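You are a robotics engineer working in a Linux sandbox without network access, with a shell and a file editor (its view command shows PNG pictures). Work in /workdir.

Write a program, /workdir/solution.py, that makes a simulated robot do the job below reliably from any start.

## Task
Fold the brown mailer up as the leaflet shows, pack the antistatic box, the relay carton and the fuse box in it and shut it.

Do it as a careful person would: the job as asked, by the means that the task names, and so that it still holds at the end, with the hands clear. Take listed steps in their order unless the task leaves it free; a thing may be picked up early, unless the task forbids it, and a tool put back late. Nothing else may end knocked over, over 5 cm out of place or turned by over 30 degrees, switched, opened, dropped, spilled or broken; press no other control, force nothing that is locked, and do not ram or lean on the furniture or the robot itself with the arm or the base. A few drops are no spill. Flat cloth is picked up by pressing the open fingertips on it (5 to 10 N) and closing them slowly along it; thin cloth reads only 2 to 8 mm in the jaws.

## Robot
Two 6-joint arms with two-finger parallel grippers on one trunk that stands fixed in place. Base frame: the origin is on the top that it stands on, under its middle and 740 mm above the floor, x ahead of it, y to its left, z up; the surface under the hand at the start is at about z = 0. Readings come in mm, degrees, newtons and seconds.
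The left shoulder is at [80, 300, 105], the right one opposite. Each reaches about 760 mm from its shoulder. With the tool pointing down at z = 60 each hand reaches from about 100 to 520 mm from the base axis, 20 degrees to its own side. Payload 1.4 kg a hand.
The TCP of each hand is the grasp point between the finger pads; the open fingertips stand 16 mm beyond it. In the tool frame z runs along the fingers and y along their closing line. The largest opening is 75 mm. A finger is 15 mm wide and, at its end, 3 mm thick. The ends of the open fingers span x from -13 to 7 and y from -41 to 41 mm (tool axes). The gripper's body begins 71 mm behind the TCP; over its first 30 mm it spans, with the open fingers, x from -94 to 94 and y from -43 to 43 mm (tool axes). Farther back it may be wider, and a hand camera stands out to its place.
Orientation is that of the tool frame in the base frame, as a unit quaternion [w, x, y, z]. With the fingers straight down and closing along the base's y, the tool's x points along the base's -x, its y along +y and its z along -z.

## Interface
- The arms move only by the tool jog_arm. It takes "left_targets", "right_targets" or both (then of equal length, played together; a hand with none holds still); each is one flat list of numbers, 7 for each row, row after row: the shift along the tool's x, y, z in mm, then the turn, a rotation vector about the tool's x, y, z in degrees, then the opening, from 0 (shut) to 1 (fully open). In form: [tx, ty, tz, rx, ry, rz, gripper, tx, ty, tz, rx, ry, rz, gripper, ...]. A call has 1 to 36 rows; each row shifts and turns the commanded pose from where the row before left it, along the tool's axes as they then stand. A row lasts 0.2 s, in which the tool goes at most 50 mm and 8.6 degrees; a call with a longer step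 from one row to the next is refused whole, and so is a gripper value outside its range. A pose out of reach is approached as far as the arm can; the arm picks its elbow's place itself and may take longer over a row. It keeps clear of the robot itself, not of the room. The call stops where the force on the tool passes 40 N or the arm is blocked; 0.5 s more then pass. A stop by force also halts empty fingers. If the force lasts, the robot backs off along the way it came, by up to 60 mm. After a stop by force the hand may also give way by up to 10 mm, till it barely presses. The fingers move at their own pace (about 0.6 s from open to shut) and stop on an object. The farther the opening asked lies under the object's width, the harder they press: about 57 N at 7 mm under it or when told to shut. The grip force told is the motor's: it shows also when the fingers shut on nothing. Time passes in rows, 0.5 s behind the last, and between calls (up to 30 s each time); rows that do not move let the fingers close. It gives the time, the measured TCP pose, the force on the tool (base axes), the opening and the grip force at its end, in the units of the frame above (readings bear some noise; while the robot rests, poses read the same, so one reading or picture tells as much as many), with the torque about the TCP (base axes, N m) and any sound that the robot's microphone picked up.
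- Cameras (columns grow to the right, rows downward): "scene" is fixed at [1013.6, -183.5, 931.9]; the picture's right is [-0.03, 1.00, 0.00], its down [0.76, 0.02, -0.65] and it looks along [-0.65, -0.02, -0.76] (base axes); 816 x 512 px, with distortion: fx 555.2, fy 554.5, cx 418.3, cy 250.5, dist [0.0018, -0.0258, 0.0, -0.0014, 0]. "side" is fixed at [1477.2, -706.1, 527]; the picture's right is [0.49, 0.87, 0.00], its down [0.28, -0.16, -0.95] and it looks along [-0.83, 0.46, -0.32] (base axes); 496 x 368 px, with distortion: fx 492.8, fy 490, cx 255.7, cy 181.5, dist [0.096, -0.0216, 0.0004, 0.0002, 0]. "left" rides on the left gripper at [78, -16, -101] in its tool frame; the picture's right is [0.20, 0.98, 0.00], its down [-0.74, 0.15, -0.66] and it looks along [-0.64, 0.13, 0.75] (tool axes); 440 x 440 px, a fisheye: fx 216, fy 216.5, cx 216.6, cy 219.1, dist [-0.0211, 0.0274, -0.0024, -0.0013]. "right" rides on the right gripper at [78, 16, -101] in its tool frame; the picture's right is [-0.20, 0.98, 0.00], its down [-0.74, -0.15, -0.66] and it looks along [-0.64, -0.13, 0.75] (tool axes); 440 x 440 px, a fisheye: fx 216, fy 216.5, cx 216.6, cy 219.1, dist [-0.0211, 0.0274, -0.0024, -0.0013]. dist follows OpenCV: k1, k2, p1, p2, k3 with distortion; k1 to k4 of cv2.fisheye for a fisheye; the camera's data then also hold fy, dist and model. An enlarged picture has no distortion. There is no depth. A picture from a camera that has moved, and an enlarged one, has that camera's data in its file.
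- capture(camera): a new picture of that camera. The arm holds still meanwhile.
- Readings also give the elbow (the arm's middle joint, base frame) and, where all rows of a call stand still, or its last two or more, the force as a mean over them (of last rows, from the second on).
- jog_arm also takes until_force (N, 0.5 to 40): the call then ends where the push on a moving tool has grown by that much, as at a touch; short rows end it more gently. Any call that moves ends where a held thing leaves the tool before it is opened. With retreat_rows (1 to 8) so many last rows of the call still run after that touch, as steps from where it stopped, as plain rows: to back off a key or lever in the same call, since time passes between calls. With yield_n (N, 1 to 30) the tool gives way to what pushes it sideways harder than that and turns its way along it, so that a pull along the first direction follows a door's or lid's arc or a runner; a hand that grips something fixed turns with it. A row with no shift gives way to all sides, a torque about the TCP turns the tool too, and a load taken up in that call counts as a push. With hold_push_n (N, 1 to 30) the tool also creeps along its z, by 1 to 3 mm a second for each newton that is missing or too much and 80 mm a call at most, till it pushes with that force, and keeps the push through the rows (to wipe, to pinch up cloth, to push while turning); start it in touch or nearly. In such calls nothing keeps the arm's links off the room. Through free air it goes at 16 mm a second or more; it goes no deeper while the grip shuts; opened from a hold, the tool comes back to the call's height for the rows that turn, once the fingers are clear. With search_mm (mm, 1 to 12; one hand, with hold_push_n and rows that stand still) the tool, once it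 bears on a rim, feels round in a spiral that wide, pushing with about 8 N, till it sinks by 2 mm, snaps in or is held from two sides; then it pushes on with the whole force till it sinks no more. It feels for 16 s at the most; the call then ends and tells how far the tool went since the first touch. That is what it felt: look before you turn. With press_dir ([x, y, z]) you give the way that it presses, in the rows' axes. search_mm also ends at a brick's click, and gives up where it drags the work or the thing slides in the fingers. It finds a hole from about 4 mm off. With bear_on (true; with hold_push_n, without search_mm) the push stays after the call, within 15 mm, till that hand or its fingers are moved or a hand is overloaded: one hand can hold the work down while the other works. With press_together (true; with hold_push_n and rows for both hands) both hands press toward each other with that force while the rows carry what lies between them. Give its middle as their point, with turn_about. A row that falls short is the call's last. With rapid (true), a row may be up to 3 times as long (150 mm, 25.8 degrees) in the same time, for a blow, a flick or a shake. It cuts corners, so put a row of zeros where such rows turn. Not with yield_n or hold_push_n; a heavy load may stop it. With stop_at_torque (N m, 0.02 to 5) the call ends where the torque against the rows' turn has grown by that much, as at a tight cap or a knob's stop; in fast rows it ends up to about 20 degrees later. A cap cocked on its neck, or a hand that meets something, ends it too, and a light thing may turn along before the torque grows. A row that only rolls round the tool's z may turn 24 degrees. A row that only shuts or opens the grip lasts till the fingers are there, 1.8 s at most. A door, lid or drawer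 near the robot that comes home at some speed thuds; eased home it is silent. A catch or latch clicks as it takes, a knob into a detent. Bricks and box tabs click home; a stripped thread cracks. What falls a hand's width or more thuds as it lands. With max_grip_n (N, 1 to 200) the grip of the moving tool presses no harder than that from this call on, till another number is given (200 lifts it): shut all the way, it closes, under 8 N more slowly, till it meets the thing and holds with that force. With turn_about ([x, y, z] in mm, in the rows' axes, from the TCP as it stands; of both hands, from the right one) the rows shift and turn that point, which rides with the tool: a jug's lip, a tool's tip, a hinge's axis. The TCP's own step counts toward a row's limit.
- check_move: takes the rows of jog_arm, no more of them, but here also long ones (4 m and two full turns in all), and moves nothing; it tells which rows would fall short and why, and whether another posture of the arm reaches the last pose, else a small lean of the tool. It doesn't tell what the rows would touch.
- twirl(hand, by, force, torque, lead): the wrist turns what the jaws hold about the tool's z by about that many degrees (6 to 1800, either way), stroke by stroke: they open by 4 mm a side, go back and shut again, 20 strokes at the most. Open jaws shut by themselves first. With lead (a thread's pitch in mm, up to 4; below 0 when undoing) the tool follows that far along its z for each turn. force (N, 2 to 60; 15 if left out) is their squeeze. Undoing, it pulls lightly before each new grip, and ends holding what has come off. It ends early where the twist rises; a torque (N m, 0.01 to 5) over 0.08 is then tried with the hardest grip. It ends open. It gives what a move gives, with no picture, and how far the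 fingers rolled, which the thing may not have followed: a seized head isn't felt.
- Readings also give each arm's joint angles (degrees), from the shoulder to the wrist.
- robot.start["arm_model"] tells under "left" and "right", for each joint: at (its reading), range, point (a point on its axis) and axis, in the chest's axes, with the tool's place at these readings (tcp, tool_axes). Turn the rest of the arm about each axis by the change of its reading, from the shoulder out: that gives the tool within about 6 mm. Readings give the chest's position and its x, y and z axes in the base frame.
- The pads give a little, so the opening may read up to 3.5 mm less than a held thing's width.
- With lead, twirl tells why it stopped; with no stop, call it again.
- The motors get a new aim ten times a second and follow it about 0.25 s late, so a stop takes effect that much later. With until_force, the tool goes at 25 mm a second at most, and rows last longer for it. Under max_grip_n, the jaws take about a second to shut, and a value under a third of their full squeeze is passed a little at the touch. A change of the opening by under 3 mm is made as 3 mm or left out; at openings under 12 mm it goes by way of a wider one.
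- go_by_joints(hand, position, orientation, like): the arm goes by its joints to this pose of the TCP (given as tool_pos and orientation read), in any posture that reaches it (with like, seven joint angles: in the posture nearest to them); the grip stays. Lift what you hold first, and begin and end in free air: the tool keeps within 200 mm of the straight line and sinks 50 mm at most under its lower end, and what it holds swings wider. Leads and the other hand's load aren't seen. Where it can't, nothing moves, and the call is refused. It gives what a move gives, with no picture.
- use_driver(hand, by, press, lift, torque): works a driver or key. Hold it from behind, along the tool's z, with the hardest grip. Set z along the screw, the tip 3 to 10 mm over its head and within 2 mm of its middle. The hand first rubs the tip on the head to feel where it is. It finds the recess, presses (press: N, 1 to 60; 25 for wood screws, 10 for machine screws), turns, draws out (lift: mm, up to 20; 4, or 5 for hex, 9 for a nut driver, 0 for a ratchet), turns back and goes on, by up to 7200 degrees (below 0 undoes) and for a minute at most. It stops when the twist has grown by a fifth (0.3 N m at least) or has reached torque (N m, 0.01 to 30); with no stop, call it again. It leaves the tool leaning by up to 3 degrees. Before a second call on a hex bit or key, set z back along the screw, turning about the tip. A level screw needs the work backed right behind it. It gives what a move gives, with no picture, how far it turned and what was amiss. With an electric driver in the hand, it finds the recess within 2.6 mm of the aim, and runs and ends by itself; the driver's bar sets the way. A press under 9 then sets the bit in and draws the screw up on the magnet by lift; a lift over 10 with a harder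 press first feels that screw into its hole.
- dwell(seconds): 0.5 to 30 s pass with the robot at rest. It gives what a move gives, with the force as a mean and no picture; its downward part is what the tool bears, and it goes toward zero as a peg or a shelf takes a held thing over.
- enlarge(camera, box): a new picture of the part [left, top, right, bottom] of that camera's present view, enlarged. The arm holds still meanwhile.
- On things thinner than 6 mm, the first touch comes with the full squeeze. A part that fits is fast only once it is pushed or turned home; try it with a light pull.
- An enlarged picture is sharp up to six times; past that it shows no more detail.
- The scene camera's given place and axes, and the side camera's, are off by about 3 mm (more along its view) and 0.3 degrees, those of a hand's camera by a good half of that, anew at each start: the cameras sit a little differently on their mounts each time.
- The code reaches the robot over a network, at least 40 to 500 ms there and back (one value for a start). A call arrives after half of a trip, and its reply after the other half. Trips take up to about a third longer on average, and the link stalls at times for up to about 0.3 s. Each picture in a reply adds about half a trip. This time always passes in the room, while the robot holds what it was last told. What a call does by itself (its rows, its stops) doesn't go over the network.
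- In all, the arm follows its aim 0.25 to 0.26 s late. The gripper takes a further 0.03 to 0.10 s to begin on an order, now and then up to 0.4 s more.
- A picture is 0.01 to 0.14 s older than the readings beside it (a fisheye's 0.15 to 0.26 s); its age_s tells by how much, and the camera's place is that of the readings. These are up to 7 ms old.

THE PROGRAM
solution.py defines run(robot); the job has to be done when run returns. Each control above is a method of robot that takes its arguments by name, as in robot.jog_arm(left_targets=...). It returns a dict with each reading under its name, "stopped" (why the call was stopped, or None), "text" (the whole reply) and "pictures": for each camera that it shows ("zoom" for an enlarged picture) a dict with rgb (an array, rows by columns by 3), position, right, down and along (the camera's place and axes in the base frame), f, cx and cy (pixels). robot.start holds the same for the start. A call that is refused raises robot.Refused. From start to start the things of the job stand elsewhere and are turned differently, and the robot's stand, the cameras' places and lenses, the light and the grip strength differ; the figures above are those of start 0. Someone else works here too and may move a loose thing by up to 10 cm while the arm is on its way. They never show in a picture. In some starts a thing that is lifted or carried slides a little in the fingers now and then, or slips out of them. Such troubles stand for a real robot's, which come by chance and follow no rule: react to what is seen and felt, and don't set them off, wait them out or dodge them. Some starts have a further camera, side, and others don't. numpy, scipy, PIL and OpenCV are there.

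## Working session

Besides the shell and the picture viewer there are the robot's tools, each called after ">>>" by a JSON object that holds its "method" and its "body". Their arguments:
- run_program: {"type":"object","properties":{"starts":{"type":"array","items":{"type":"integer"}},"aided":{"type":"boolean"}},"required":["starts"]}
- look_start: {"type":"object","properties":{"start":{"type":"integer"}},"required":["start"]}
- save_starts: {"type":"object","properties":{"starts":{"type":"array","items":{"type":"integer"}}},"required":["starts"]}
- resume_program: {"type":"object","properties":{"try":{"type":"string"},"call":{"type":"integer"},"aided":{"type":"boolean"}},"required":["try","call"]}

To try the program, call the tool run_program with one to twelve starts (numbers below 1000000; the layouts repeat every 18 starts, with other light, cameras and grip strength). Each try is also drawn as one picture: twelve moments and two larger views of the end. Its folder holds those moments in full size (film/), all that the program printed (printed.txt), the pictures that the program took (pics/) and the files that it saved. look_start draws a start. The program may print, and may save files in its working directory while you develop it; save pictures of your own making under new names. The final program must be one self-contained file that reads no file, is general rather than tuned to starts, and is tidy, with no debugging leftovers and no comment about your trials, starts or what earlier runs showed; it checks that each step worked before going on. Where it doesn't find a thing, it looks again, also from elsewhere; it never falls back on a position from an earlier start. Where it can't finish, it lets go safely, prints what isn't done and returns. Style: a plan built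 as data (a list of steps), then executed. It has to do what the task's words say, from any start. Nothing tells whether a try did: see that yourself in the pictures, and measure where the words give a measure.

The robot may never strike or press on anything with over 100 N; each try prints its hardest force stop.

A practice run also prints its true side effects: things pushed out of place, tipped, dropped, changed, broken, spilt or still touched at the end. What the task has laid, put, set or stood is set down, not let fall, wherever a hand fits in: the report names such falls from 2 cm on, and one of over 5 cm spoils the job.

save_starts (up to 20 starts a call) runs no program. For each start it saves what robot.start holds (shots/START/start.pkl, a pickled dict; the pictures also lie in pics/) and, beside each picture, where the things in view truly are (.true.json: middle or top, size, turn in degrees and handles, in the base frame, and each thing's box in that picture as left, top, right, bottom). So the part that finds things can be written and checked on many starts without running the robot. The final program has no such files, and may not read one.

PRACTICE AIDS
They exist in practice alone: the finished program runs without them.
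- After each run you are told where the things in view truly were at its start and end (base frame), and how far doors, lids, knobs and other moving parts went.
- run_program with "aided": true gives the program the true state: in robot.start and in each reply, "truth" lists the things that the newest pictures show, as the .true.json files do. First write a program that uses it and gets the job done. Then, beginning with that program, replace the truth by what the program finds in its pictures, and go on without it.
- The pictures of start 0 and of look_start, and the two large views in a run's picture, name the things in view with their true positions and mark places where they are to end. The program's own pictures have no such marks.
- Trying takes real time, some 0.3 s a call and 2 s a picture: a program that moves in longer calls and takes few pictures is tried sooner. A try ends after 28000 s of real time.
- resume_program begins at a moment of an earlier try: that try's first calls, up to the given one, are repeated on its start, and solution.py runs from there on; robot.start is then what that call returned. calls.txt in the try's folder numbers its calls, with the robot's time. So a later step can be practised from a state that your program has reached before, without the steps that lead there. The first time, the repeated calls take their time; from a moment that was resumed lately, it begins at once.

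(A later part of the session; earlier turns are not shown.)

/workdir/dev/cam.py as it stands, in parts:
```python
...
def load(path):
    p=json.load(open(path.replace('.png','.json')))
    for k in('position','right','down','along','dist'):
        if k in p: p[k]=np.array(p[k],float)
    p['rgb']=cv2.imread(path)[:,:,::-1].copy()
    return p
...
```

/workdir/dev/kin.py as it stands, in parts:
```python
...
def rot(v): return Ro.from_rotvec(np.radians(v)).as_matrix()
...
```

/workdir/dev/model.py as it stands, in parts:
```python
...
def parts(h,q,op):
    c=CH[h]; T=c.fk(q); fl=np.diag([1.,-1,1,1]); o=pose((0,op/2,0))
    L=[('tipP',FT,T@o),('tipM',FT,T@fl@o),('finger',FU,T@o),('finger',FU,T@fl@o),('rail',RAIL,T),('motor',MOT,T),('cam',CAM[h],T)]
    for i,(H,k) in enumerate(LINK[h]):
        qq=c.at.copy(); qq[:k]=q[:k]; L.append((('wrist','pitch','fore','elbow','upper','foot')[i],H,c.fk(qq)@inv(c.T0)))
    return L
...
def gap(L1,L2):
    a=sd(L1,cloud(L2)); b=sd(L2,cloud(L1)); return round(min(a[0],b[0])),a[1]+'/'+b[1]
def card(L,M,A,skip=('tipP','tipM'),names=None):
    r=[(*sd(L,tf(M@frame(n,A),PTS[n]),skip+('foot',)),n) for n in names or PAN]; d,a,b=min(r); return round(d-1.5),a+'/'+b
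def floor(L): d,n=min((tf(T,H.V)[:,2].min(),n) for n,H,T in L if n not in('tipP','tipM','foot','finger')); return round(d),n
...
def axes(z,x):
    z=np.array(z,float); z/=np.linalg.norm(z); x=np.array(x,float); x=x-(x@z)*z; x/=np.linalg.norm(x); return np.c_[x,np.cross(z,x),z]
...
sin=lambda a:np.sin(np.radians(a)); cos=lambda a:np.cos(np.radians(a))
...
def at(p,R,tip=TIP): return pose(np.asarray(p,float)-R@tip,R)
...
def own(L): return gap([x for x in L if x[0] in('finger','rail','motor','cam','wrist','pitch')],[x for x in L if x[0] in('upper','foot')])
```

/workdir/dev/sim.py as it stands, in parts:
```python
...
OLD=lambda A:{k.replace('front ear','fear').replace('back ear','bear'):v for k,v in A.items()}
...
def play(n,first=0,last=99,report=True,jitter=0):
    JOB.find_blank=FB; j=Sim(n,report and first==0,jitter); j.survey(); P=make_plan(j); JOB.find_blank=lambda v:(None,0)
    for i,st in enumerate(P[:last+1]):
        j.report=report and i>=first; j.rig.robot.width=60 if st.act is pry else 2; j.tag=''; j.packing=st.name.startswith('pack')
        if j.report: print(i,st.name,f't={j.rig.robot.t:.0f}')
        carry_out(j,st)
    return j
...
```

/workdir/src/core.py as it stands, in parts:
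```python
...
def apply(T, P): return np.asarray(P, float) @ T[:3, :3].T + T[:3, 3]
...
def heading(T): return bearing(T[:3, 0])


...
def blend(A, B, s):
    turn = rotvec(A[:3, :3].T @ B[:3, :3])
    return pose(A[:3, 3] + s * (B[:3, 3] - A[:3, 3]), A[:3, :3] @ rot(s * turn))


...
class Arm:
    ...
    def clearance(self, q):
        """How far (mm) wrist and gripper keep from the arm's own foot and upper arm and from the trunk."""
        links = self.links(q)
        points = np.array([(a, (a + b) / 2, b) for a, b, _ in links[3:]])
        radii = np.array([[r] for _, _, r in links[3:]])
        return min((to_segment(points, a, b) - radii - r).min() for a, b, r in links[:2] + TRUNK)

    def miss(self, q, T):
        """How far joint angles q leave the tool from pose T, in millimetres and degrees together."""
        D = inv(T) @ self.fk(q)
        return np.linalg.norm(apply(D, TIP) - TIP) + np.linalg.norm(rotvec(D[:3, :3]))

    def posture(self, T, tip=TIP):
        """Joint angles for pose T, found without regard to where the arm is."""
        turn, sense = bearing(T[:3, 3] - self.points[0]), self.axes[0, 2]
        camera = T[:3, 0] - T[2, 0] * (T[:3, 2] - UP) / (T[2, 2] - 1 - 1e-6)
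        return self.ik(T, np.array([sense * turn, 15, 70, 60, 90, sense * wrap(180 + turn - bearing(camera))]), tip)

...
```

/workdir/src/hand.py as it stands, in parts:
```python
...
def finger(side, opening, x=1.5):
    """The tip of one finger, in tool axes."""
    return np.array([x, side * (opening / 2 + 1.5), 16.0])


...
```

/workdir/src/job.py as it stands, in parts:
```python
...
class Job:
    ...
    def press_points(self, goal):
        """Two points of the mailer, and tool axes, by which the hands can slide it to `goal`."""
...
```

```bash
cd /workdir; for s in 1 3 5 8 12; do echo == $s; sed -n '/^#6/,/^#7\|FAILED/p' runs/061_start$s/out.txt | grep 'pry [ds]\|pry 10' | cut -c1-150; done; for s in 1 3 5; do echo == 060 $s; sed -n '/^#6/,/^#7\|FAILED/p' runs/060_start$s/out.txt | grep 'pry ' | cut -c1-150; done; grep -h 'pry down\|pry shut' runs/061_start{1,3,5}/out.txt | grep -v ',-1[01].,' | head -0
```

```text
== 1
   . pry down c153 l(61,-105,0) e(6,2,-4) o74.5 g0 F60.0,-142.3,-1.7/61.8,-67.9,1.8 B=82 (0.0,0.0,-0.0)
   . pry shut c154 l(61,-109,0) e(5,-2,-4) o64.2 g10 F59.9,-141.0,-1.1/61.3,-76.9,1.2 B=82 (0.1,-4.0,-1.0)
   . pry 10 c155 l(59,-108,8) e(-2,0,-4) o63.8 g10 F58.9,-139.3,12.8/59.7,-76.4,2.7 F=11 B=82 (0.1,-4.0,-0.0)
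   . pry down c168 l(62,-106,1) e(7,1,-3) o74.5 g0 F61.2,-143.5,-0.6/62.9,-69.1,2.6  (0.0,0.0,-0.0)
   . pry shut c169 l(62,-110,1) e(6,-2,-3) o63.5 g9 F61.1,-141.4,-0.3/62.2,-77.9,2.0  (0.1,-4.0,-1.0)
   . pry 10 c170 l(62,-109,8) e(0,-0,-3) o63.5 g9 F62.2,-140.0,13.6/62.7,-77.5,2.7 F=11 (0.1,-4.0,-1.0)
   . pry down c190 l(60,-104,0) e(5,3,-3) o74.5 g0 F58.8,-141.3,-1.3/60.7,-66.9,2.1  (0.0,-1.0,-1.0)
   . pry shut c191 l(60,-106,-1) e(4,1,-4) o64.6 g11 F59.2,-138.4,-1.9/60.2,-73.9,0.7  (0.1,-3.0,-1.0)
   . pry 10 c192 l(59,-106,8) e(-2,-1,-4) o64.6 g11 F58.2,-137.5,13.5/59.1,-73.9,2.5 F=12 (0.1,-3.0,-1.0)
== 3
   . pry down c156 l(60,-105,-0) e(5,2,-4) o74.5 g0 F59.2,-142.2,-2.1/61.5,-67.8,1.2  (0.0,0.0,0.0)
   . pry shut c157 l(60,-108,-1) e(5,-0,-5) o58.9 g10 F59.8,-137.0,-1.9/60.9,-78.2,0.3  (0.5,-7.0,-1.0)
   . pry 10 c158 l(61,-104,8) e(-0,3,-3) o50.2 g0 F60.6,-128.4,12.1/61.0,-78.9,4.0  (0.5,-7.0,-1.0)
   . pry down c168 l(59,-108,-0) e(4,-0,-4) o74.1 g0 F58.2,-144.6,-1.7/60.0,-70.6,0.9  (1.0,0.1,0.0)
   . pry shut c169 l(59,-109,-1) e(4,-1,-4) o58.1 g11 F58.8,-137.6,-1.9/59.7,-79.6,0.4  (1.6,-6.9,-1.0)
   . pry 10 c170 l(58,-106,9) e(-2,1,-2) o55.5 g0 F57.5,-133.6,13.5/58.0,-78.9,4.1  (1.7,-7.9,-1.0)
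   . pry down c190 l(60,-105,-0) e(4,2,-4) o74.5 g0 F58.4,-142.6,-1.6/60.6,-68.2,1.5  (0.0,0.0,0.0)
   . pry shut c191 l(59,-108,-0) e(4,-1,-4) o60.0 g8 F58.7,-137.8,-1.6/60.1,-77.8,0.8  (0.4,-8.0,-1.0)
   . pry 10 c192 l(58,-103,9) e(-2,4,-3) o52.4 g0 F58.1,-129.0,12.7/58.4,-77.2,4.6  (0.4,-8.0,-1.0)
== 5
   . pry down c206 r(59,-107,0) e(4,0,-3) o74.3 g0 F58.2,-143.9,-1.1/59.8,-69.7,1.9  (0.0,0.0,0.0)
   . pry shut c207 r(59,-108,-0) e(4,-1,-4) o65.7 g7 F58.8,-140.6,-1.5/59.9,-74.9,1.1  (-0.1,-4.0,1.0)
   . pry 10 c208 r(58,-102,8) e(-2,4,-4) o54.0 g0 F58.5,-129.1,11.8/58.4,-75.7,3.4  (-0.1,-5.0,1.0)
   . pry down c220 r(59,-106,0) e(4,1,-3) o74.3 g0 F58.2,-143.3,-1.0/60.3,-69.1,2.0  (0.0,0.0,0.0)
   . pry shut c221 r(59,-110,0) e(4,-2,-4) o60.9 g10 F58.5,-139.9,-1.0/59.7,-79.1,1.4  (-0.1,-4.0,0.0)
   . pry 10 c222 r(60,-106,8) e(0,3,-3) o52.7 g0 F59.7,-131.6,12.0/59.9,-79.6,3.6  (-1.2,-5.0,0.0)
   . pry down c234 r(61,-107,0) e(6,0,-3) o74.3 g0 F60.0,-143.9,-1.1/62.5,-69.7,1.9  (0.0,0.0,0.0)
   . pry shut c235 r(61,-108,0) e(6,-0,-4) o65.1 g8 F60.4,-140.0,-1.2/62.1,-75.0,1.4  (-0.1,-3.0,1.0)
   . pry 10 c236 r(59,-107,9) e(-3,-0,-2) o63.0 g13 F58.3,-138.0,14.5/59.5,-75.8,4.2 F=11 (-0.1,-3.0,1.0)
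== 8
   . pry down c193 r(58,-109,2) e(3,-2,-2) o74.6 g0 F57.5,-146.6,0.8/58.9,-72.1,3.4  (0.0,0.0,-0.0)
   . pry shut c194 r(58,-110,2) e(3,-3,-2) o60.2 g7 F57.9,-140.3,0.6/58.5,-80.1,2.6  (-0.2,-5.0,1.0)
   . pry 10 c195 r(57,-106,10) e(-1,3,-2) o52.5 g0 F57.6,-132.0,13.5/57.3,-80.0,5.7  (-0.2,-6.0,1.0)
   . pry down c207 r(60,-106,2) e(5,1,-2) o74.4 g0 F59.3,-143.5,0.1/61.1,-69.1,3.1  (0.0,0.0,-0.0)
   . pry shut c208 r(60,-109,1) e(5,-2,-3) o61.1 g6 F59.7,-139.4,-0.2/60.8,-78.4,1.9  (-1.3,-4.9,1.0)
   . pry 10 c209 r(59,-104,9) e(-2,4,-2) o50.6 g0 F59.2,-129.2,12.9/59.5,-79.2,5.2  (-1.3,-5.9,1.0)
   . pry down c219 r(60,-106,2) e(5,1,-2) o74.6 g0 F58.9,-143.0,0.3/60.9,-68.5,3.6  (0.0,0.0,0.0)
   . pry shut c220 r(60,-109,1) e(4,-2,-3) o58.7 g7 F59.1,-138.7,-0.1/60.3,-80.1,2.0  (-0.3,-4.0,1.0)
   . pry 10 c221 r(58,-105,9) e(-2,3,-2) o51.0 g0 F58.0,-130.6,13.5/58.2,-80.2,5.5  (-0.3,-5.0,1.0)
== 12
   . pry down c180 l(59,-107,1) e(4,-0,-3) o73.8 g0 F58.6,-144.1,-0.9/60.2,-70.4,2.2  (0.0,0.0,0.0)
   . pry shut c181 l(59,-109,1) e(4,-1,-3) o62.6 g7 F58.6,-139.8,-0.7/59.5,-77.3,1.9  (1.1,-3.0,0.0)
   . pry 10 c182 l(59,-104,7) e(-0,4,-5) o51.8 g0 F59.3,-129.6,10.2/59.1,-78.3,2.8  (1.1,-4.0,0.0)
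   . pry down c195 l(60,-107,1) e(4,0,-3) o74.5 g0 F58.9,-143.9,-0.6/60.3,-69.5,2.4  (0.0,0.0,0.0)
   . pry shut c196 l(60,-108,1) e(4,-0,-3) o64.1 g7 F59.1,-139.6,-0.4/60.0,-75.5,2.3  (0.0,-2.0,-1.0)
   . pry 10 c197 l(59,-101,8) e(-1,5,-4) o51.8 g0 F58.6,-126.9,11.9/58.9,-75.8,3.3  (1.1,-3.0,-1.0)
   . pry down c208 l(60,-106,0) e(4,1,-4) o74.5 g0 F59.2,-143.1,-1.6/60.2,-68.7,1.6  (0.0,0.0,0.0)
   . pry shut c209 l(60,-107,0) e(4,0,-3) o64.4 g6 F59.4,-139.1,-1.1/59.8,-74.8,1.7  (1.0,-2.0,-1.0)
   . pry 10 c210 l(59,-102,7) e(-1,4,-4) o53.3 g0 F59.0,-128.3,11.6/58.9,-75.7,2.8  (1.1,-3.0,-1.0)
== 060 1
#6 pry up the front wall c154 t=274
   . pry down c159 l(60,-107,0) e(0,-0,-1) o74.5 g0 F60.4,-144.5,-1.9/60.1,-70.1,2.1 B=82 (0.0,0.0,0.0)
   . pry shut c160 l(60,-110,-0) e(-0,-3,-1) o62.7 g9 F60.1,-141.2,-2.0/59.8,-78.6,1.2 B=82 (0.2,-6.0,0.0)
   . pry 10 c161 l(59,-109,7) e(-0,1,-1) o62.7 g8 F59.4,-139.9,12.3/59.3,-77.9,2.5 F=11 B=82 (0.2,-6.0,0.0)
   . pry 30 c162 l(60,-104,18) e(1,1,-1) o62.7 g8 F60.5,-132.0,33.1/60.2,-76.9,3.3 F=31 B=82 (0.2,-6.0,0.0)
== 060 3
#6 pry up the front wall c144 t=298
   . pry down c149 l(58,-109,-4) e(-2,-2,-5) o74.5 g0 F57.9,-145.8,-5.2/57.2,-71.4,-2.5 B=82 (0.0,0.0,-0.0)
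   . pry shut c150 l(57,-109,-4) e(-3,-2,-5) o55.1 g12 F57.1,-136.8,-4.9/56.8,-81.7,-2.7 B=82 (1.6,-7.9,-1.0)
   . pry 10 c151 l(55,-107,7) e(-2,1,-1) o55.1 g11 F55.3,-134.6,11.6/55.0,-80.2,2.4 B=82 F=12 (1.6,-7.9,-1.0)
   . pry 30 c152 l(55,-100,14) e(-2,6,-3) o52.4 g0 F55.6,-122.9,26.8/54.7,-76.9,1.7 B=82 (1.6,-7.9,-1.0)
   . pry down c163 l(58,-109,-3) e(-2,-2,-4) o74.5 g0 F58.4,-145.9,-5.1/57.9,-71.5,-1.4  (-1.0,-0.1,-0.0)
   . pry shut c164 l(58,-112,-4) e(-2,-5,-5) o55.9 g10 F57.8,-139.6,-5.2/57.5,-83.8,-2.9 F=2 (0.7,-10.0,-1.0)
   . pry 10 c165 l(56,-110,7) e(-1,1,-2) o55.9 g10 F56.2,-137.6,11.1/55.9,-82.4,2.2 F=11 (0.7,-10.0,-1.0)
   . pry 30 c166 l(55,-104,19) e(-2,4,1) o55.9 g9 F55.7,-128.6,32.5/55.0,-79.5,5.9 F=31 (0.7,-10.0,-1.0)
== 060 5
#6 pry up the front wall c209 t=335
   . pry down c214 r(60,-108,-1) e(-0,-1,-2) o74.3 g0 F59.9,-144.7,-3.1/59.4,-70.5,1.5 B=82 (0.0,0.0,0.0)
   . pry shut c215 r(60,-112,-2) e(-0,-5,-3) o61.3 g10 F59.7,-142.3,-2.9/59.5,-81.0,-0.2 B=81 (-1.3,-4.9,1.0)
   . pry 10 c216 r(58,-110,7) e(-1,1,-2) o61.3 g10 F58.6,-140.7,11.5/58.2,-80.0,2.4 B=82 F=11 (-1.3,-4.9,1.0)
   . pry 30 c217 r(58,-105,19) e(-1,3,-0) o61.3 g9 F58.4,-131.6,33.5/57.8,-77.7,4.2 B=82 F=31 (-1.3,-4.9,1.0)
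```

View /workdir/runs/061_start3/film.png

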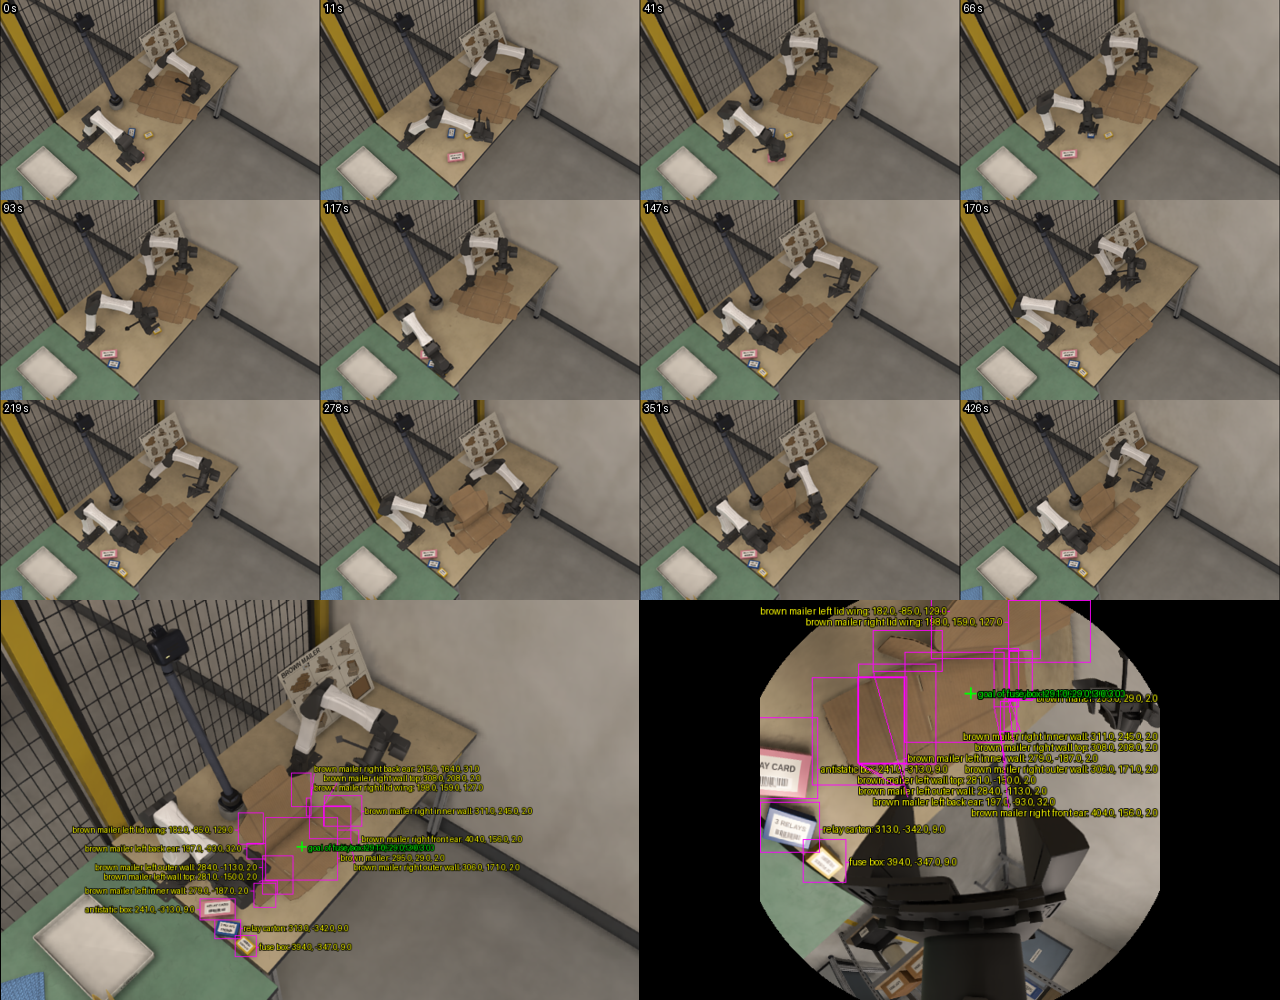

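```bash
cd /workdir; ls runs/060_start1 runs/061_start1; sed -n 156,162p runs/060_start1/calls.txt | cut -c1-220; sed -n 150,156p runs/061_start1/calls.txt | cut -c1-220; ls -t /tmp/*.py | head; grep -n "def pry" -A22 dev/steps.py | cut -c1-220; grep -n 'pry(' dev/*.py | cut -c1-200
```

```text
runs/060_start1:
calls.txt
film
film.png
look01.pkl
look02.pkl
look03.pkl
look04.pkl
look05.pkl
look06.pkl
look07.pkl
look08.pkl
look09.pkl
look10.pkl
look11.pkl
look12.pkl
look13.pkl
out.txt
pics
printed.txt
solution.py
step00.pkl
step01.pkl
step02.pkl
step03.pkl
step04.pkl
step05.pkl
step06.pkl
step07.pkl

runs/061_start1:
calls.txt
film
film.png
look01.pkl
look02.pkl
look03.pkl
look04.pkl
look05.pkl
look06.pkl
look07.pkl
look08.pkl
look09.pkl
look10.pkl
look11.pkl
look12.pkl
out.txt
pics
printed.txt
solution.py
step00.pkl
step01.pkl
step02.pkl
step03.pkl
step04.pkl
step05.pkl
step06.pkl
156 281.2 s jog_arm
157 282.3 s jog_arm
158 283.4 s jog_arm
159 286.3 s jog_arm
160 292.9 s jog_arm
161 294.4 s jog_arm
162 295.7 s jog_arm
150 274.7 s jog_arm
151 275.7 s jog_arm
152 276.8 s jog_arm
153 279.9 s jog_arm
154 286.6 s jog_arm
155 287.9 s jog_arm
156 289.6 s jog_arm
/tmp/e.py
/tmp/a.py
/tmp/t.py
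/tmp/s4.py
/tmp/s3.py
/tmp/s2.py
/tmp/v.py
/tmp/s1.py
dev/ops.py:21:def pry(g,h,e,n,xdir,side=0,G=8,N=14,top=40,B=-68):
```

```bash
cd /workdir; sed -n 21,36p dev/ops.py | cut -c1-240; grep -n 'pry' /tmp/*.py | cut -c1-260 | head; cd dev; cat > t10.py <<'E'
from sim import *
import model
for n in (1,5):
  j=play(n,99,5,report=False); h=j.near; S=OLD({**j.angles,'lid':-18})
  for tilt in (0,10,20,30):
    out=[]
    for turn in (0,20,30,36,42):
        edge,o,camera=np.array([60,-134,0.]),np.array([0,-1,0.]),np.array([1.,0,0])
        R=axes(-UP*cos(tilt)-camera*sin(tilt),camera); x,side=7 if tilt else 1.5,-np.sign(R[:,1]@o)
        w=h.way(at(edge-(67.4+7)*o*0-(60)*o+3*UP,rot(np.cross(o,UP)*turn)@R,finger(side,62,x)))
        q=h.arm.posture(w.T); P=model.parts(h.name,q,62); c=model.card(P,j.M,S,skip=('tipP','tipM','finger'))
        out.append(f'{turn}: {c[0]}{c[1]} f{model.floor(P)[0]} own{model.own(P)[0]} m{h.arm.miss(q,w.T):.0f}')
    print(n,tilt,' | '.join(out))
E
python t10.py
```

```text
def pry(g,h,e,n,xdir,side=0,G=8,N=14,top=40,B=-68):
    e=np.array([*e,0.]); n=np.array([*n,0.]); t=np.cross(Z,n); t*=np.sign(t@np.array([*xdir,0]))
    R=axes(-Z*cos(side)-t*sin(side),t); sg=np.sign(R[:,1]@n); ax=np.cross(n,Z); x=7 if side>10 else 1.5
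    def P(th,dB,zB,op): tb=np.array([x,-sg*(op/2+1.5),16]); return g.at(e+n*dB+Z*zB,rot(ax*th)@R,tb),tb
    def tell(tag):
        T=inv(g.M)@g.true(h); op=g.r[h+'_opening']; a=tf(T,[x,sg*op/2,16])-e; b=tf(T,[x,-sg*(op/2+1.5),16])-e; F=g.M[:3,:3].T@g.force(h)
        print(f"  {tag}: A d={a@n:.1f} z={a[2]:.1f} B d={b@n:.1f} z={b[2]:.1f} op={op} grip={g.r[h+'_finger_force']} Fn={F@n:.1f} Fz={F[2]:.1f} {angles(g.r)}")
    g.sync(h); g.tfree(**{h:[(P(-2,B,70,75)[0],1),P(-2,B,12,75)[0]]})
    T,tb=P(-3,B,3,75); g.tgo(**{h:[T,g.push(h,T,-N*Z,np.array([x,0,16]))]},v=40,still=2); tell('down')
    T,tb=P(-3,B,3,66); g.tgo(**{h:[(g.push(h,T,-N*Z,np.array([x,0,16])),0)]},v=40,still=8,max_grip_n=G); tell('shut')
    for th in range(10,top+1,10):
        T,tb=P(th,B,3,66); g.tgo(**{h:g.push(h,T,-N*Z,tb)},v=60,w=30); tell(f'tilt {th}')
    g.go(**{h:(None,1)},still=3); tell('open'); g.tgo(**{h:[P(top,B,10,66)[0],P(top,B-7,50,66)[0],P(0,B-7,90,66)[0]]}); tell('off'); g.fromtruth(g.r)
def hold(g,h,p,R,N=20):
    g.sync(h); g.tfree(**{h:[(g.at([*p,70],R),0),g.at([*p,13],R)]}); T=g.at([*p,3],R); g.tgo(**{h:[T,g.push(h,T,-N*Z)]},v=40,still=1); g.tell('hold',h)
def letgo(g,h,up=70):
/tmp/s3.py:11:  print('front pry'); r=[]
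/tmp/s3.py:13:    S=[sc('right',M,pry_pose((X,-134),(0,-1),(-1,0),side,th),[A0],75,None,NB)[0] for th in(0,25,45)]; r.append((min(map(worst,S)),X,side,S[0][0],S[-1]))
/tmp/s3.py:16:    print('side pry',h); r=[]
/tmp/s3.py:18:        S=[sc(h,M,pry_pose((248*s,Y),(s,0),(0,xd),side,th),[A0],75,None,NB)[0] for th in(0,25,45)]; r.append((min(map(worst,S)),Y,side,xd,S[0][0],S[-1]))
1 0 0: 48elbow/tuck f85 own124 m0 | 20: 57rail/base f76 own146 m0 | 30: 48rail/outer+ f69 own150 m0 | 36: 38wrist/lid f63 own150 m0 | 42: 25wrist/lid f57 own150 m0
1 10 0: 59elbow/tuck f84 own133 m0 | 20: 51rail/base f75 own140 m0 | 30: 43rail/outer+ f68 own136 m0 | 36: 34pitch/tuck f62 own138 m0 | 42: 18pitch/tuck f56 own132 m0
1 20 0: 56cam/inner+ f75 own139 m0 | 20: 44cam/inner+ f70 own135 m0 | 30: 39rail/base f64 own132 m0 | 36: 30pitch/tuck f59 own132 m0 | 42: 13pitch/tuck f53 own130 m0
1 30 0: 36cam/inner+ f52 own149 m0 | 20: 28cam/inner+ f49 own141 m0 | 30: 26cam/inner+ f45 own138 m0 | 36: 24cam/inner+ f42 own130 m0 | 42: 11pitch/wing+ f39 own116 m0
5 0 0: 46upper/wing- f85 own124 m0 | 20: 57rail/base f76 own145 m0 | 30: 48rail/outer- f69 own152 m0 | 36: 40pitch/tuck f63 own150 m0 | 42: 25pitch/tuck f57 own150 m0
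5 10 0: 59elbow/tuck f84 own132 m0 | 20: 51rail/base f75 own136 m0 | 30: 43rail/outer- f68 own136 m0 | 36: 33pitch/tuck f62 own132 m0 | 42: 18pitch/tuck f56 own129 m0
5 20 0: 56cam/inner- f74 own141 m0 | 20: 44cam/inner- f70 own133 m0 | 30: 38cam/inner- f64 own131 m0 | 36: 29pitch/tuck f59 own131 m0 | 42: 13pitch/tuck f53 own134 m0
5 30 0: 36cam/inner- f52 own147 m0 | 20: 28cam/inner- f49 own140 m0 | 30: 26cam/inner- f45 own134 m0 | 36: 24cam/inner- f42 own133 m0 | 42: 11pitch/wing- f39 own120 m0
```

```bash
cd /workdir; sed -n '/^#7/,/look21/p' runs/061_start5/out.txt | cut -c1-190; echo; sed -n '/^#1/,$p' runs/061_start13/out.txt | cut -c1-260
```

```text
#7 raise the front wall c244 t=414
   . front 14 c253 r(27,-132,12) e(-1,-1,-6) o0.0 g38 F=18 (0.0,0.0,0.0)
   . front 22 c254 r(26,-129,19) e(-2,-1,-8) o0.0 g38 F=24 (0.0,0.0,0.0)
   . front 29 c255 r(26,-127,24) e(-2,-3,-9) o0.0 g38 F=28 (0.0,0.0,0.0)
   . front 34 c256 r(26,-122,31) e(-2,-3,-7) o0.0 g38 F=35 (0.0,0.0,0.0)
   . front 43 c257 r(27,-103,49) e(-1,10,5) o0.0 g38 F=57 (0.1,1.0,-1.0)
   . front 70 c258 r(28,-91,55) e(-0,-5,1) o0.0 g38 F=72 (0.1,1.0,-1.0)
   . front 84 c259 r(28,-75,58) e(-0,-2,1) o0.0 g38 F=87 (0.1,1.0,-1.0)
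   . front 102 c260 r(27,-49,50) e(-1,6,-5) o0.0 g38 F=113 (0.1,1.0,-1.0)
   . front 133 c261 r(27,-31,39) e(-1,-2,-3) o0.0 g38 FE-=-3 F=136 FE+=-3 (0.1,1.0,-1.0)
   . press c262 r(29,-27,21) e(1,-9,-6) o0.0 g38 FE-=-37 F=150 FE+=-37 (0.1,1.0,-1.0)
 look16 t=458 M=(301,-35,92) moved(0.1,1.0,-1.0) F=86 FE+=-18 FE-=-18
#8 push the mailer out c270 t=458
   . slide [140   0   3] [-140    0    3] [14.1 -1.2  0. ] [20.2  1.7  0. ] z [np.float64(2.0), np.float64(2.0)] c273  (-2.4,-38.9,-3.0)
   . slide [140   0   3] [-140    0    3] [-4.  -0.7  0. ] [2.9 1.6 0. ] z [np.float64(1.0), np.float64(2.0)] c274  (-3.0,-55.9,-3.0)
   . slide [140   0   3] [-140    0    3] [-4.3 -0.3  0. ] [1.9 1.5 0. ] z [np.float64(1.0), np.float64(2.0)] c275  (-3.0,-55.9,-3.0)
 look17 t=478 M=(357,-36,89) moved(-0.6,-1.3,-0.6)
#9 fold a back ear in c282 t=478
   . back ear 5 c289 l(161,80,27) e(9,7,-3) o0.0 g37 B=87 BE+=-10 (-4.9,-6.1,-2.0)
   . back ear 50 c290 l(139,33,35) e(-0,-7,-2) o0.0 g37 BE+=47 (-4.9,-6.1,-2.0)
   . back ear 110 c291 l(92,28,39) e(-4,2,-0) o0.0 g38 BE+=109 (-4.9,-6.1,-2.0)
   . back ear 145 c292 l(69,42,36) e(-2,2,-2) o0.0 g37 BE+=157 (-4.9,-6.1,-2.0)
 look18 t=509 M=(363,-41,87) moved(-4.9,-6.1,-2.0) BE+=80
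#10 fold a front ear in c302 t=509
   . front ear 5 c308 l(149,-66,35) e(-2,6,-2) o0.0 g40 FE+=15 (0.0,0.0,0.0)
   . front ear 50 c309 l(136,-39,38) e(-3,-0,-2) o0.0 g40 F=92 FE+=49 (0.0,0.0,0.0)
   . front ear 110 c310 l(91,-25,40) e(-5,-0,-2) o0.0 g40 FE+=110 (0.0,0.0,0.0)
   . front ear 145 c311 l(67,-40,42) e(-4,-2,2) o0.0 g40 F=75 FE+=139 (0.0,0.0,0.0)
 look19 t=539 M=(363,-41,87) moved(0.0,0.0,0.0) FE+=70
#11 pry up a side panel c321 t=539
#12 roll a side wall over and lock it c321 t=539
   . in c329 l(226,-7,16) e(8,-1,-5) o0.0 g27 O+=7 t+=9 I+=8 (0.0,0.0,0.0)
   . raised c330 l(90,-9,102) e(4,-3,-4) o0.0 g27 BE+=101 FE+=96 O+=92 t+=13 I+=11 (-1.0,-0.1,0.0)
   . again c336 l(107,-6,68) e(6,0,-3) o31.9 g0 F114.8,-5.3,54.1/100.1,-5.9,82.4 BE+=109 FE+=100 O+=93 t+=10 I+=6 (-1.0,-0.1,0.0)
   . over 86 c337 l(105,-5,68) e(3,1,-3) o31.9 g0 F112.7,-5.2,53.6/97.7,-5.5,81.8 BE+=122 FE+=105 O+=94 t+=12 I+=7 (-1.0,-0.1,0.0)
   . over 80 c338 l(100,-6,65) e(1,0,-2) o32.1 g0 F111.0,-5.6,53.5/89.2,-5.8,77.1 BE+=137 FE+=111 O+=95 t+=41 I+=9 (-1.0,-0.1,0.0)
   . over 71 c339 l(99,-6,62) e(2,0,1) o31.9 g1 F112.2,-5.5,53.0/86.1,-5.6,71.4 BE+=139 FE+=112 O+=96 t+=58 I+=9 (-1.0,-0.1,0.0)
   . over 60 c340 l(99,-6,63) e(1,0,11) o31.9 g0 F113.5,-5.6,55.6/85.5,-5.8,70.9 BE+=141 FE+=113 O+=96 t+=59 I+=10 (-1.0,-0.1,0.0)
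   . over 45 c341 l(99,-6,66) e(4,0,26) o31.5 g0 F114.1,-5.5,61.9/83.9,-5.7,70.7 BE+=143 FE+=114 O+=96 t+=60 I+=12 (-1.0,-0.1,0.0)
   . over 32 c342 l(99,-6,68) e(2,-0,38) o31.5 g0 F114.5,-6.0,66.2/83.4,-6.0,70.7 BE+=143 FE+=115 O+=96 t+=61 I+=13 (-1.0,-0.1,0.0)
   . in c343 l(100,-6,71) e(0,0,51) o31.5 g0 F115.4,-6.0,71.1/83.9,-6.0,69.9 BE+=142 FE+=116 O+=96 t+=62 I+=13 (-1.0,-0.1,0.0)
   . shut c345 l(89,-8,70) e(-16,-2,44) o0.0 g37 BE+=130 FE+=116 O+=94 t+=68 I+=10 (-1.0,-0.1,0.0)
  NOTE c349 stopped in row 15 (left hand): the force on the tool passed its limit at 42 N (the readings are from after the stop); the commanded pose is now the measured one
roll a side wall over and lock it: the arm stopped: stopped in row 15 (left hand): the force on the tool passed its limit at 42 N (the readings are from after the stop); the commanded pose i
 look20 t=599 M=(360,-76,85) moved(-35.2,2.2,-2.0) O+=53 t+=41 I+=2 FE+=80 BE+=85
   . slide [140   0   3] [-140    0    3] [-15.2  28.6   0. ] [ 5.3 16.2  0. ] z [np.float64(-2.0), np.float64(3.0)] c365 F=74 BE+=81 FE+=76 t+=64 (-20.5,5.2,-2.0)
   . slide [140   0   3] [-140    0    3] [ 27.2 -59.4   0. ] [1.  0.7 0. ] z [np.float64(-25.0), np.float64(3.0)] c366 F=74 BE+=80 FE+=76 t+=49 (-6.4,4.5,0.0)
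   . slide [140   0   3] [-140    0    3] [ 10.8 -40.4   0. ] [0.8 0.6 0. ] z [np.float64(-29.0), np.float64(2.0)] c367 F=74 BE+=81 FE+=76 t+=49 (-6.4,4.5,0.0)
 look21 t=621 M=(354,-88,84) moved(-51.3,4.1,-5.4)

#1 slide the blank in front of the robot c54 t=90
  NOTE c56 left hand out of reach, approached as far as the arm can: row 6 (row 6: the arm would meet the robot's body; short by 5.0 mm and 1.0 degrees)
slide the blank in front of the robot: the arm stopped: out of reach
  NOTE c58 left hand out of reach, approached as far as the arm can: row 1 (row 1: the arm would meet the robot's body; short by 11.0 mm and 1.0 degrees)
  NOTE c63 left hand out of reach, approached as far as the arm can: row 1 (row 1: the arm would meet the robot's body; short by 21.0 mm and 7.0 degrees)
FAILED the arm stopped: out of reach
```

View /workdir/runs/061_start5/film.png

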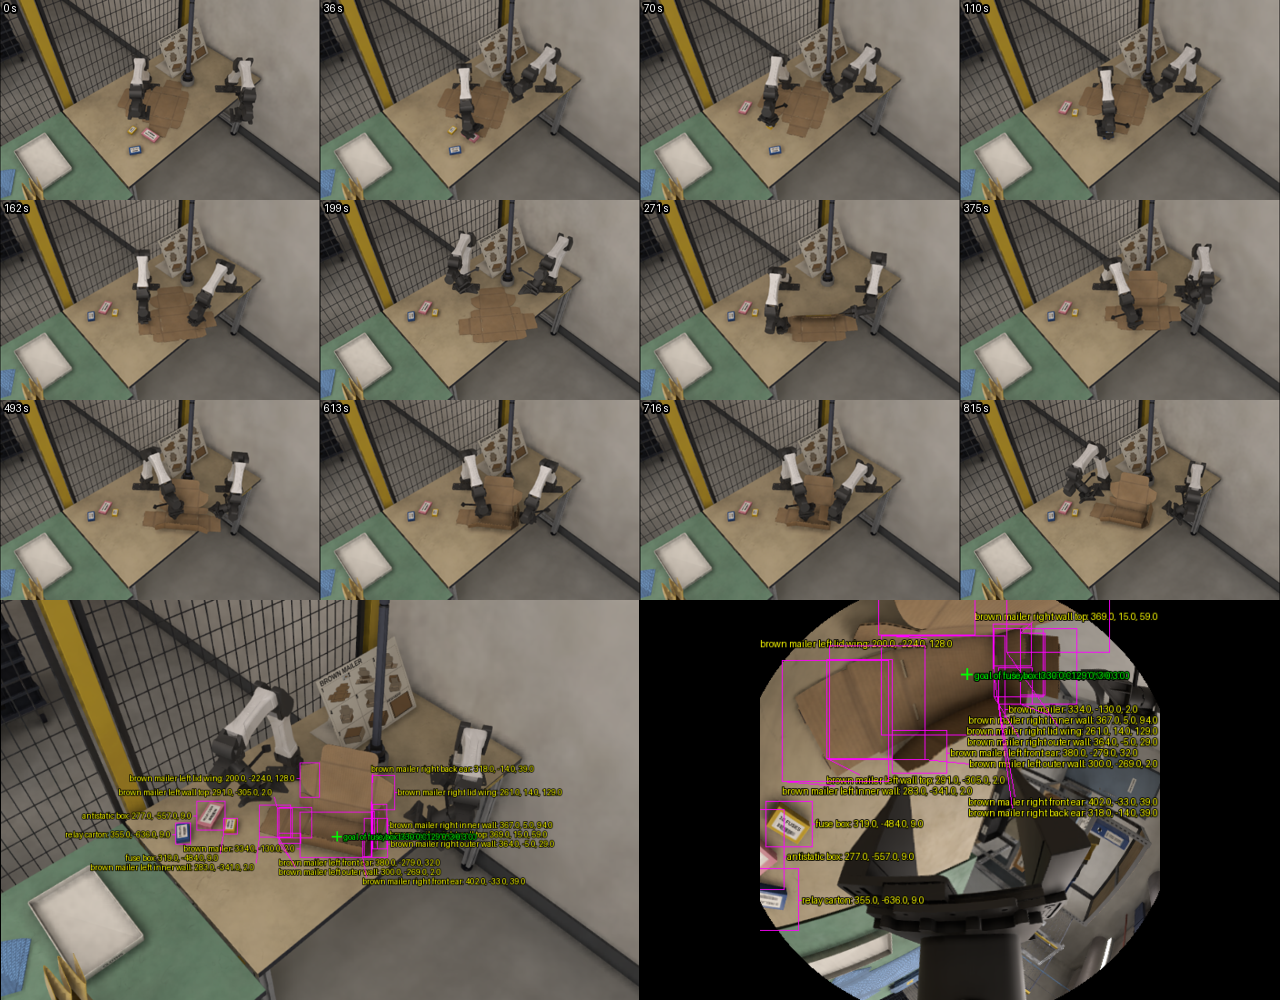

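```bash
cd /workdir/dev; cat > t11.py <<'E'
from tap import *
import model
j=pickle.load(open('/workdir/runs/061_start13/step01.pkl','rb'))
print(j.M[:2,3],heading(j.M),[ (h,j.rig.arm[h].goal) for h in HANDS])
for share in (1,0.7,0.45,0.25):
    goal=blend(j.M,j.places[0],1.1*share); c=j.press_points(goal); print(share,c and {h:c[h][0] for h in c})
    if c: break
for s in (0,.02,.1,.25,.5,1):
    P={}
    for h in HANDS:
        a=j.rig.arm[h]; T=at(apply(blend(j.M,goal,s),c[h][0]),c[h][1]); q=a.posture(T); P[h]=model.parts(h,q,0)
        print(s,h,T[:3,3],q,'clear',round(a.clearance(q)),'own',model.own(P[h]),'mast',model.gap(P[h],model.MAST))
    print('   other',model.gap(P['left'],P['right']))
E
python t11.py; sed -n 54,64p ../runs/061_start13/calls.txt
```

```text
[261.1  81.2] 138.33886968483583 [('left', array([ -4.9,  -7.3, 102.1,  81.9,  52.1, -43.7])), ('right', array([-40.7, -18.4, 129.8,  59.6, 108. ,  62.9]))]
1 {'left': array([ 60, -45,   3]), 'right': array([-210,   15,    3])}
0 left [242.  158.   18.2] [ 37.9 -17.7 145.2  27.8  89.8  -0.4] clear 30 own (31, 'cam/upper') mast (158, 'finger/mast')
0 right [404.6 -70.6  18.7] [34.  27.7 93.9 41.1 95.3 16.4] clear 202 own (142, 'cam/upper') mast (188, 'cam/mast')
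   other (103, 'rail/finger')
0.02 left [245.9 155.   18.2] [ 37.9 -16.4 144.3  27.4  89.8  -0.4] clear 34 own (33, 'cam/upper') mast (158, 'finger/mast')
0.02 right [405.1 -76.1  18.7] [33.4 27.2 94.8 40.8 95.  15.8] clear 200 own (142, 'cam/upper') mast (188, 'cam/mast')
   other (102, 'rail/finger')
0.1 left [261.7 142.9  18.2] [ 37.9 -11.3 140.7  26.   89.8  -0.5] clear 54 own (51, 'cam/upper') mast (159, 'finger/mast')
0.1 right [406.5 -97.6  18.7] [30.6 25.  98.  39.5 94.2 13.2] clear 193 own (141, 'cam/upper') mast (183, 'cam/mast')
   other (110, 'rail/finger')
0.25 left [291.3 119.3  18.2] [ 38.   -2.5 133.1  24.8  89.8  -0.4] clear 91 own (80, 'cam/upper') mast (158, 'finger/mast')
0.25 right [ 407.8 -136.3   18.7] [ 25.4  21.5 103.1  37.6  92.7   8.2] clear 179 own (140, 'cam/upper') mast (189, 'cam/mast')
   other (111, 'rail/finger')
0.5 left [340.7  77.8  18.2] [ 38.4  11.  118.4  25.9  90.   -0. ] clear 154 own (127, 'cam/upper') mast (158, 'finger/pole')
0.5 right [ 406.6 -195.3   18.7] [ 16.8  16.9 109.4  35.7  90.    0. ] clear 158 own (130, 'cam/upper') mast (194, 'foot/mast')
   other (108, 'rail/finger')
1 left [437.3 -13.4  18.2] [39.8 38.5 78.2 38.7 90.6  1.3] clear 221 own (153, 'wrist/upper') mast (176, 'cam/mast')
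1 right [ 396.9 -291.2   18.7] [  1.1  12.  115.6  35.   85.2 -15. ] clear 137 own (109, 'cam/upper') mast (194, 'foot/mast')
   other (118, 'rail/finger')
54 89.7 s jog_arm
55 95.0 s jog_arm
56 97.1 s jog_arm
57 98.5 s jog_arm
58 99.4 s jog_arm
59 100.9 s jog_arm
60 102.3 s jog_arm
61 103.4 s jog_arm
62 105.1 s jog_arm
63 106.6 s jog_arm
```

```bash
cd /workdir; ls runs/061_start13/film; python -c "
import cv2,glob
f=sorted(glob.glob('runs/061_start13/film/*'))[-1]; im=cv2.imread(f); print(im.shape); h,w=im.shape[:2]; cv2.imwrite('out/m1.png',cv2.resize(im[int(h*.1):int(h*.7),int(w*.25):int(w*.85)],None,fx=1.6,fy=1.6))"
```

```text
00_0s.png
01_5s.png
02_9s.png
03_30s.png
04_42s.png
05_57s.png
06_64s.png
07_70s.png
08_83s.png
09_95s.png
10_101s.png
11_107s.png
(400, 640, 3)
```

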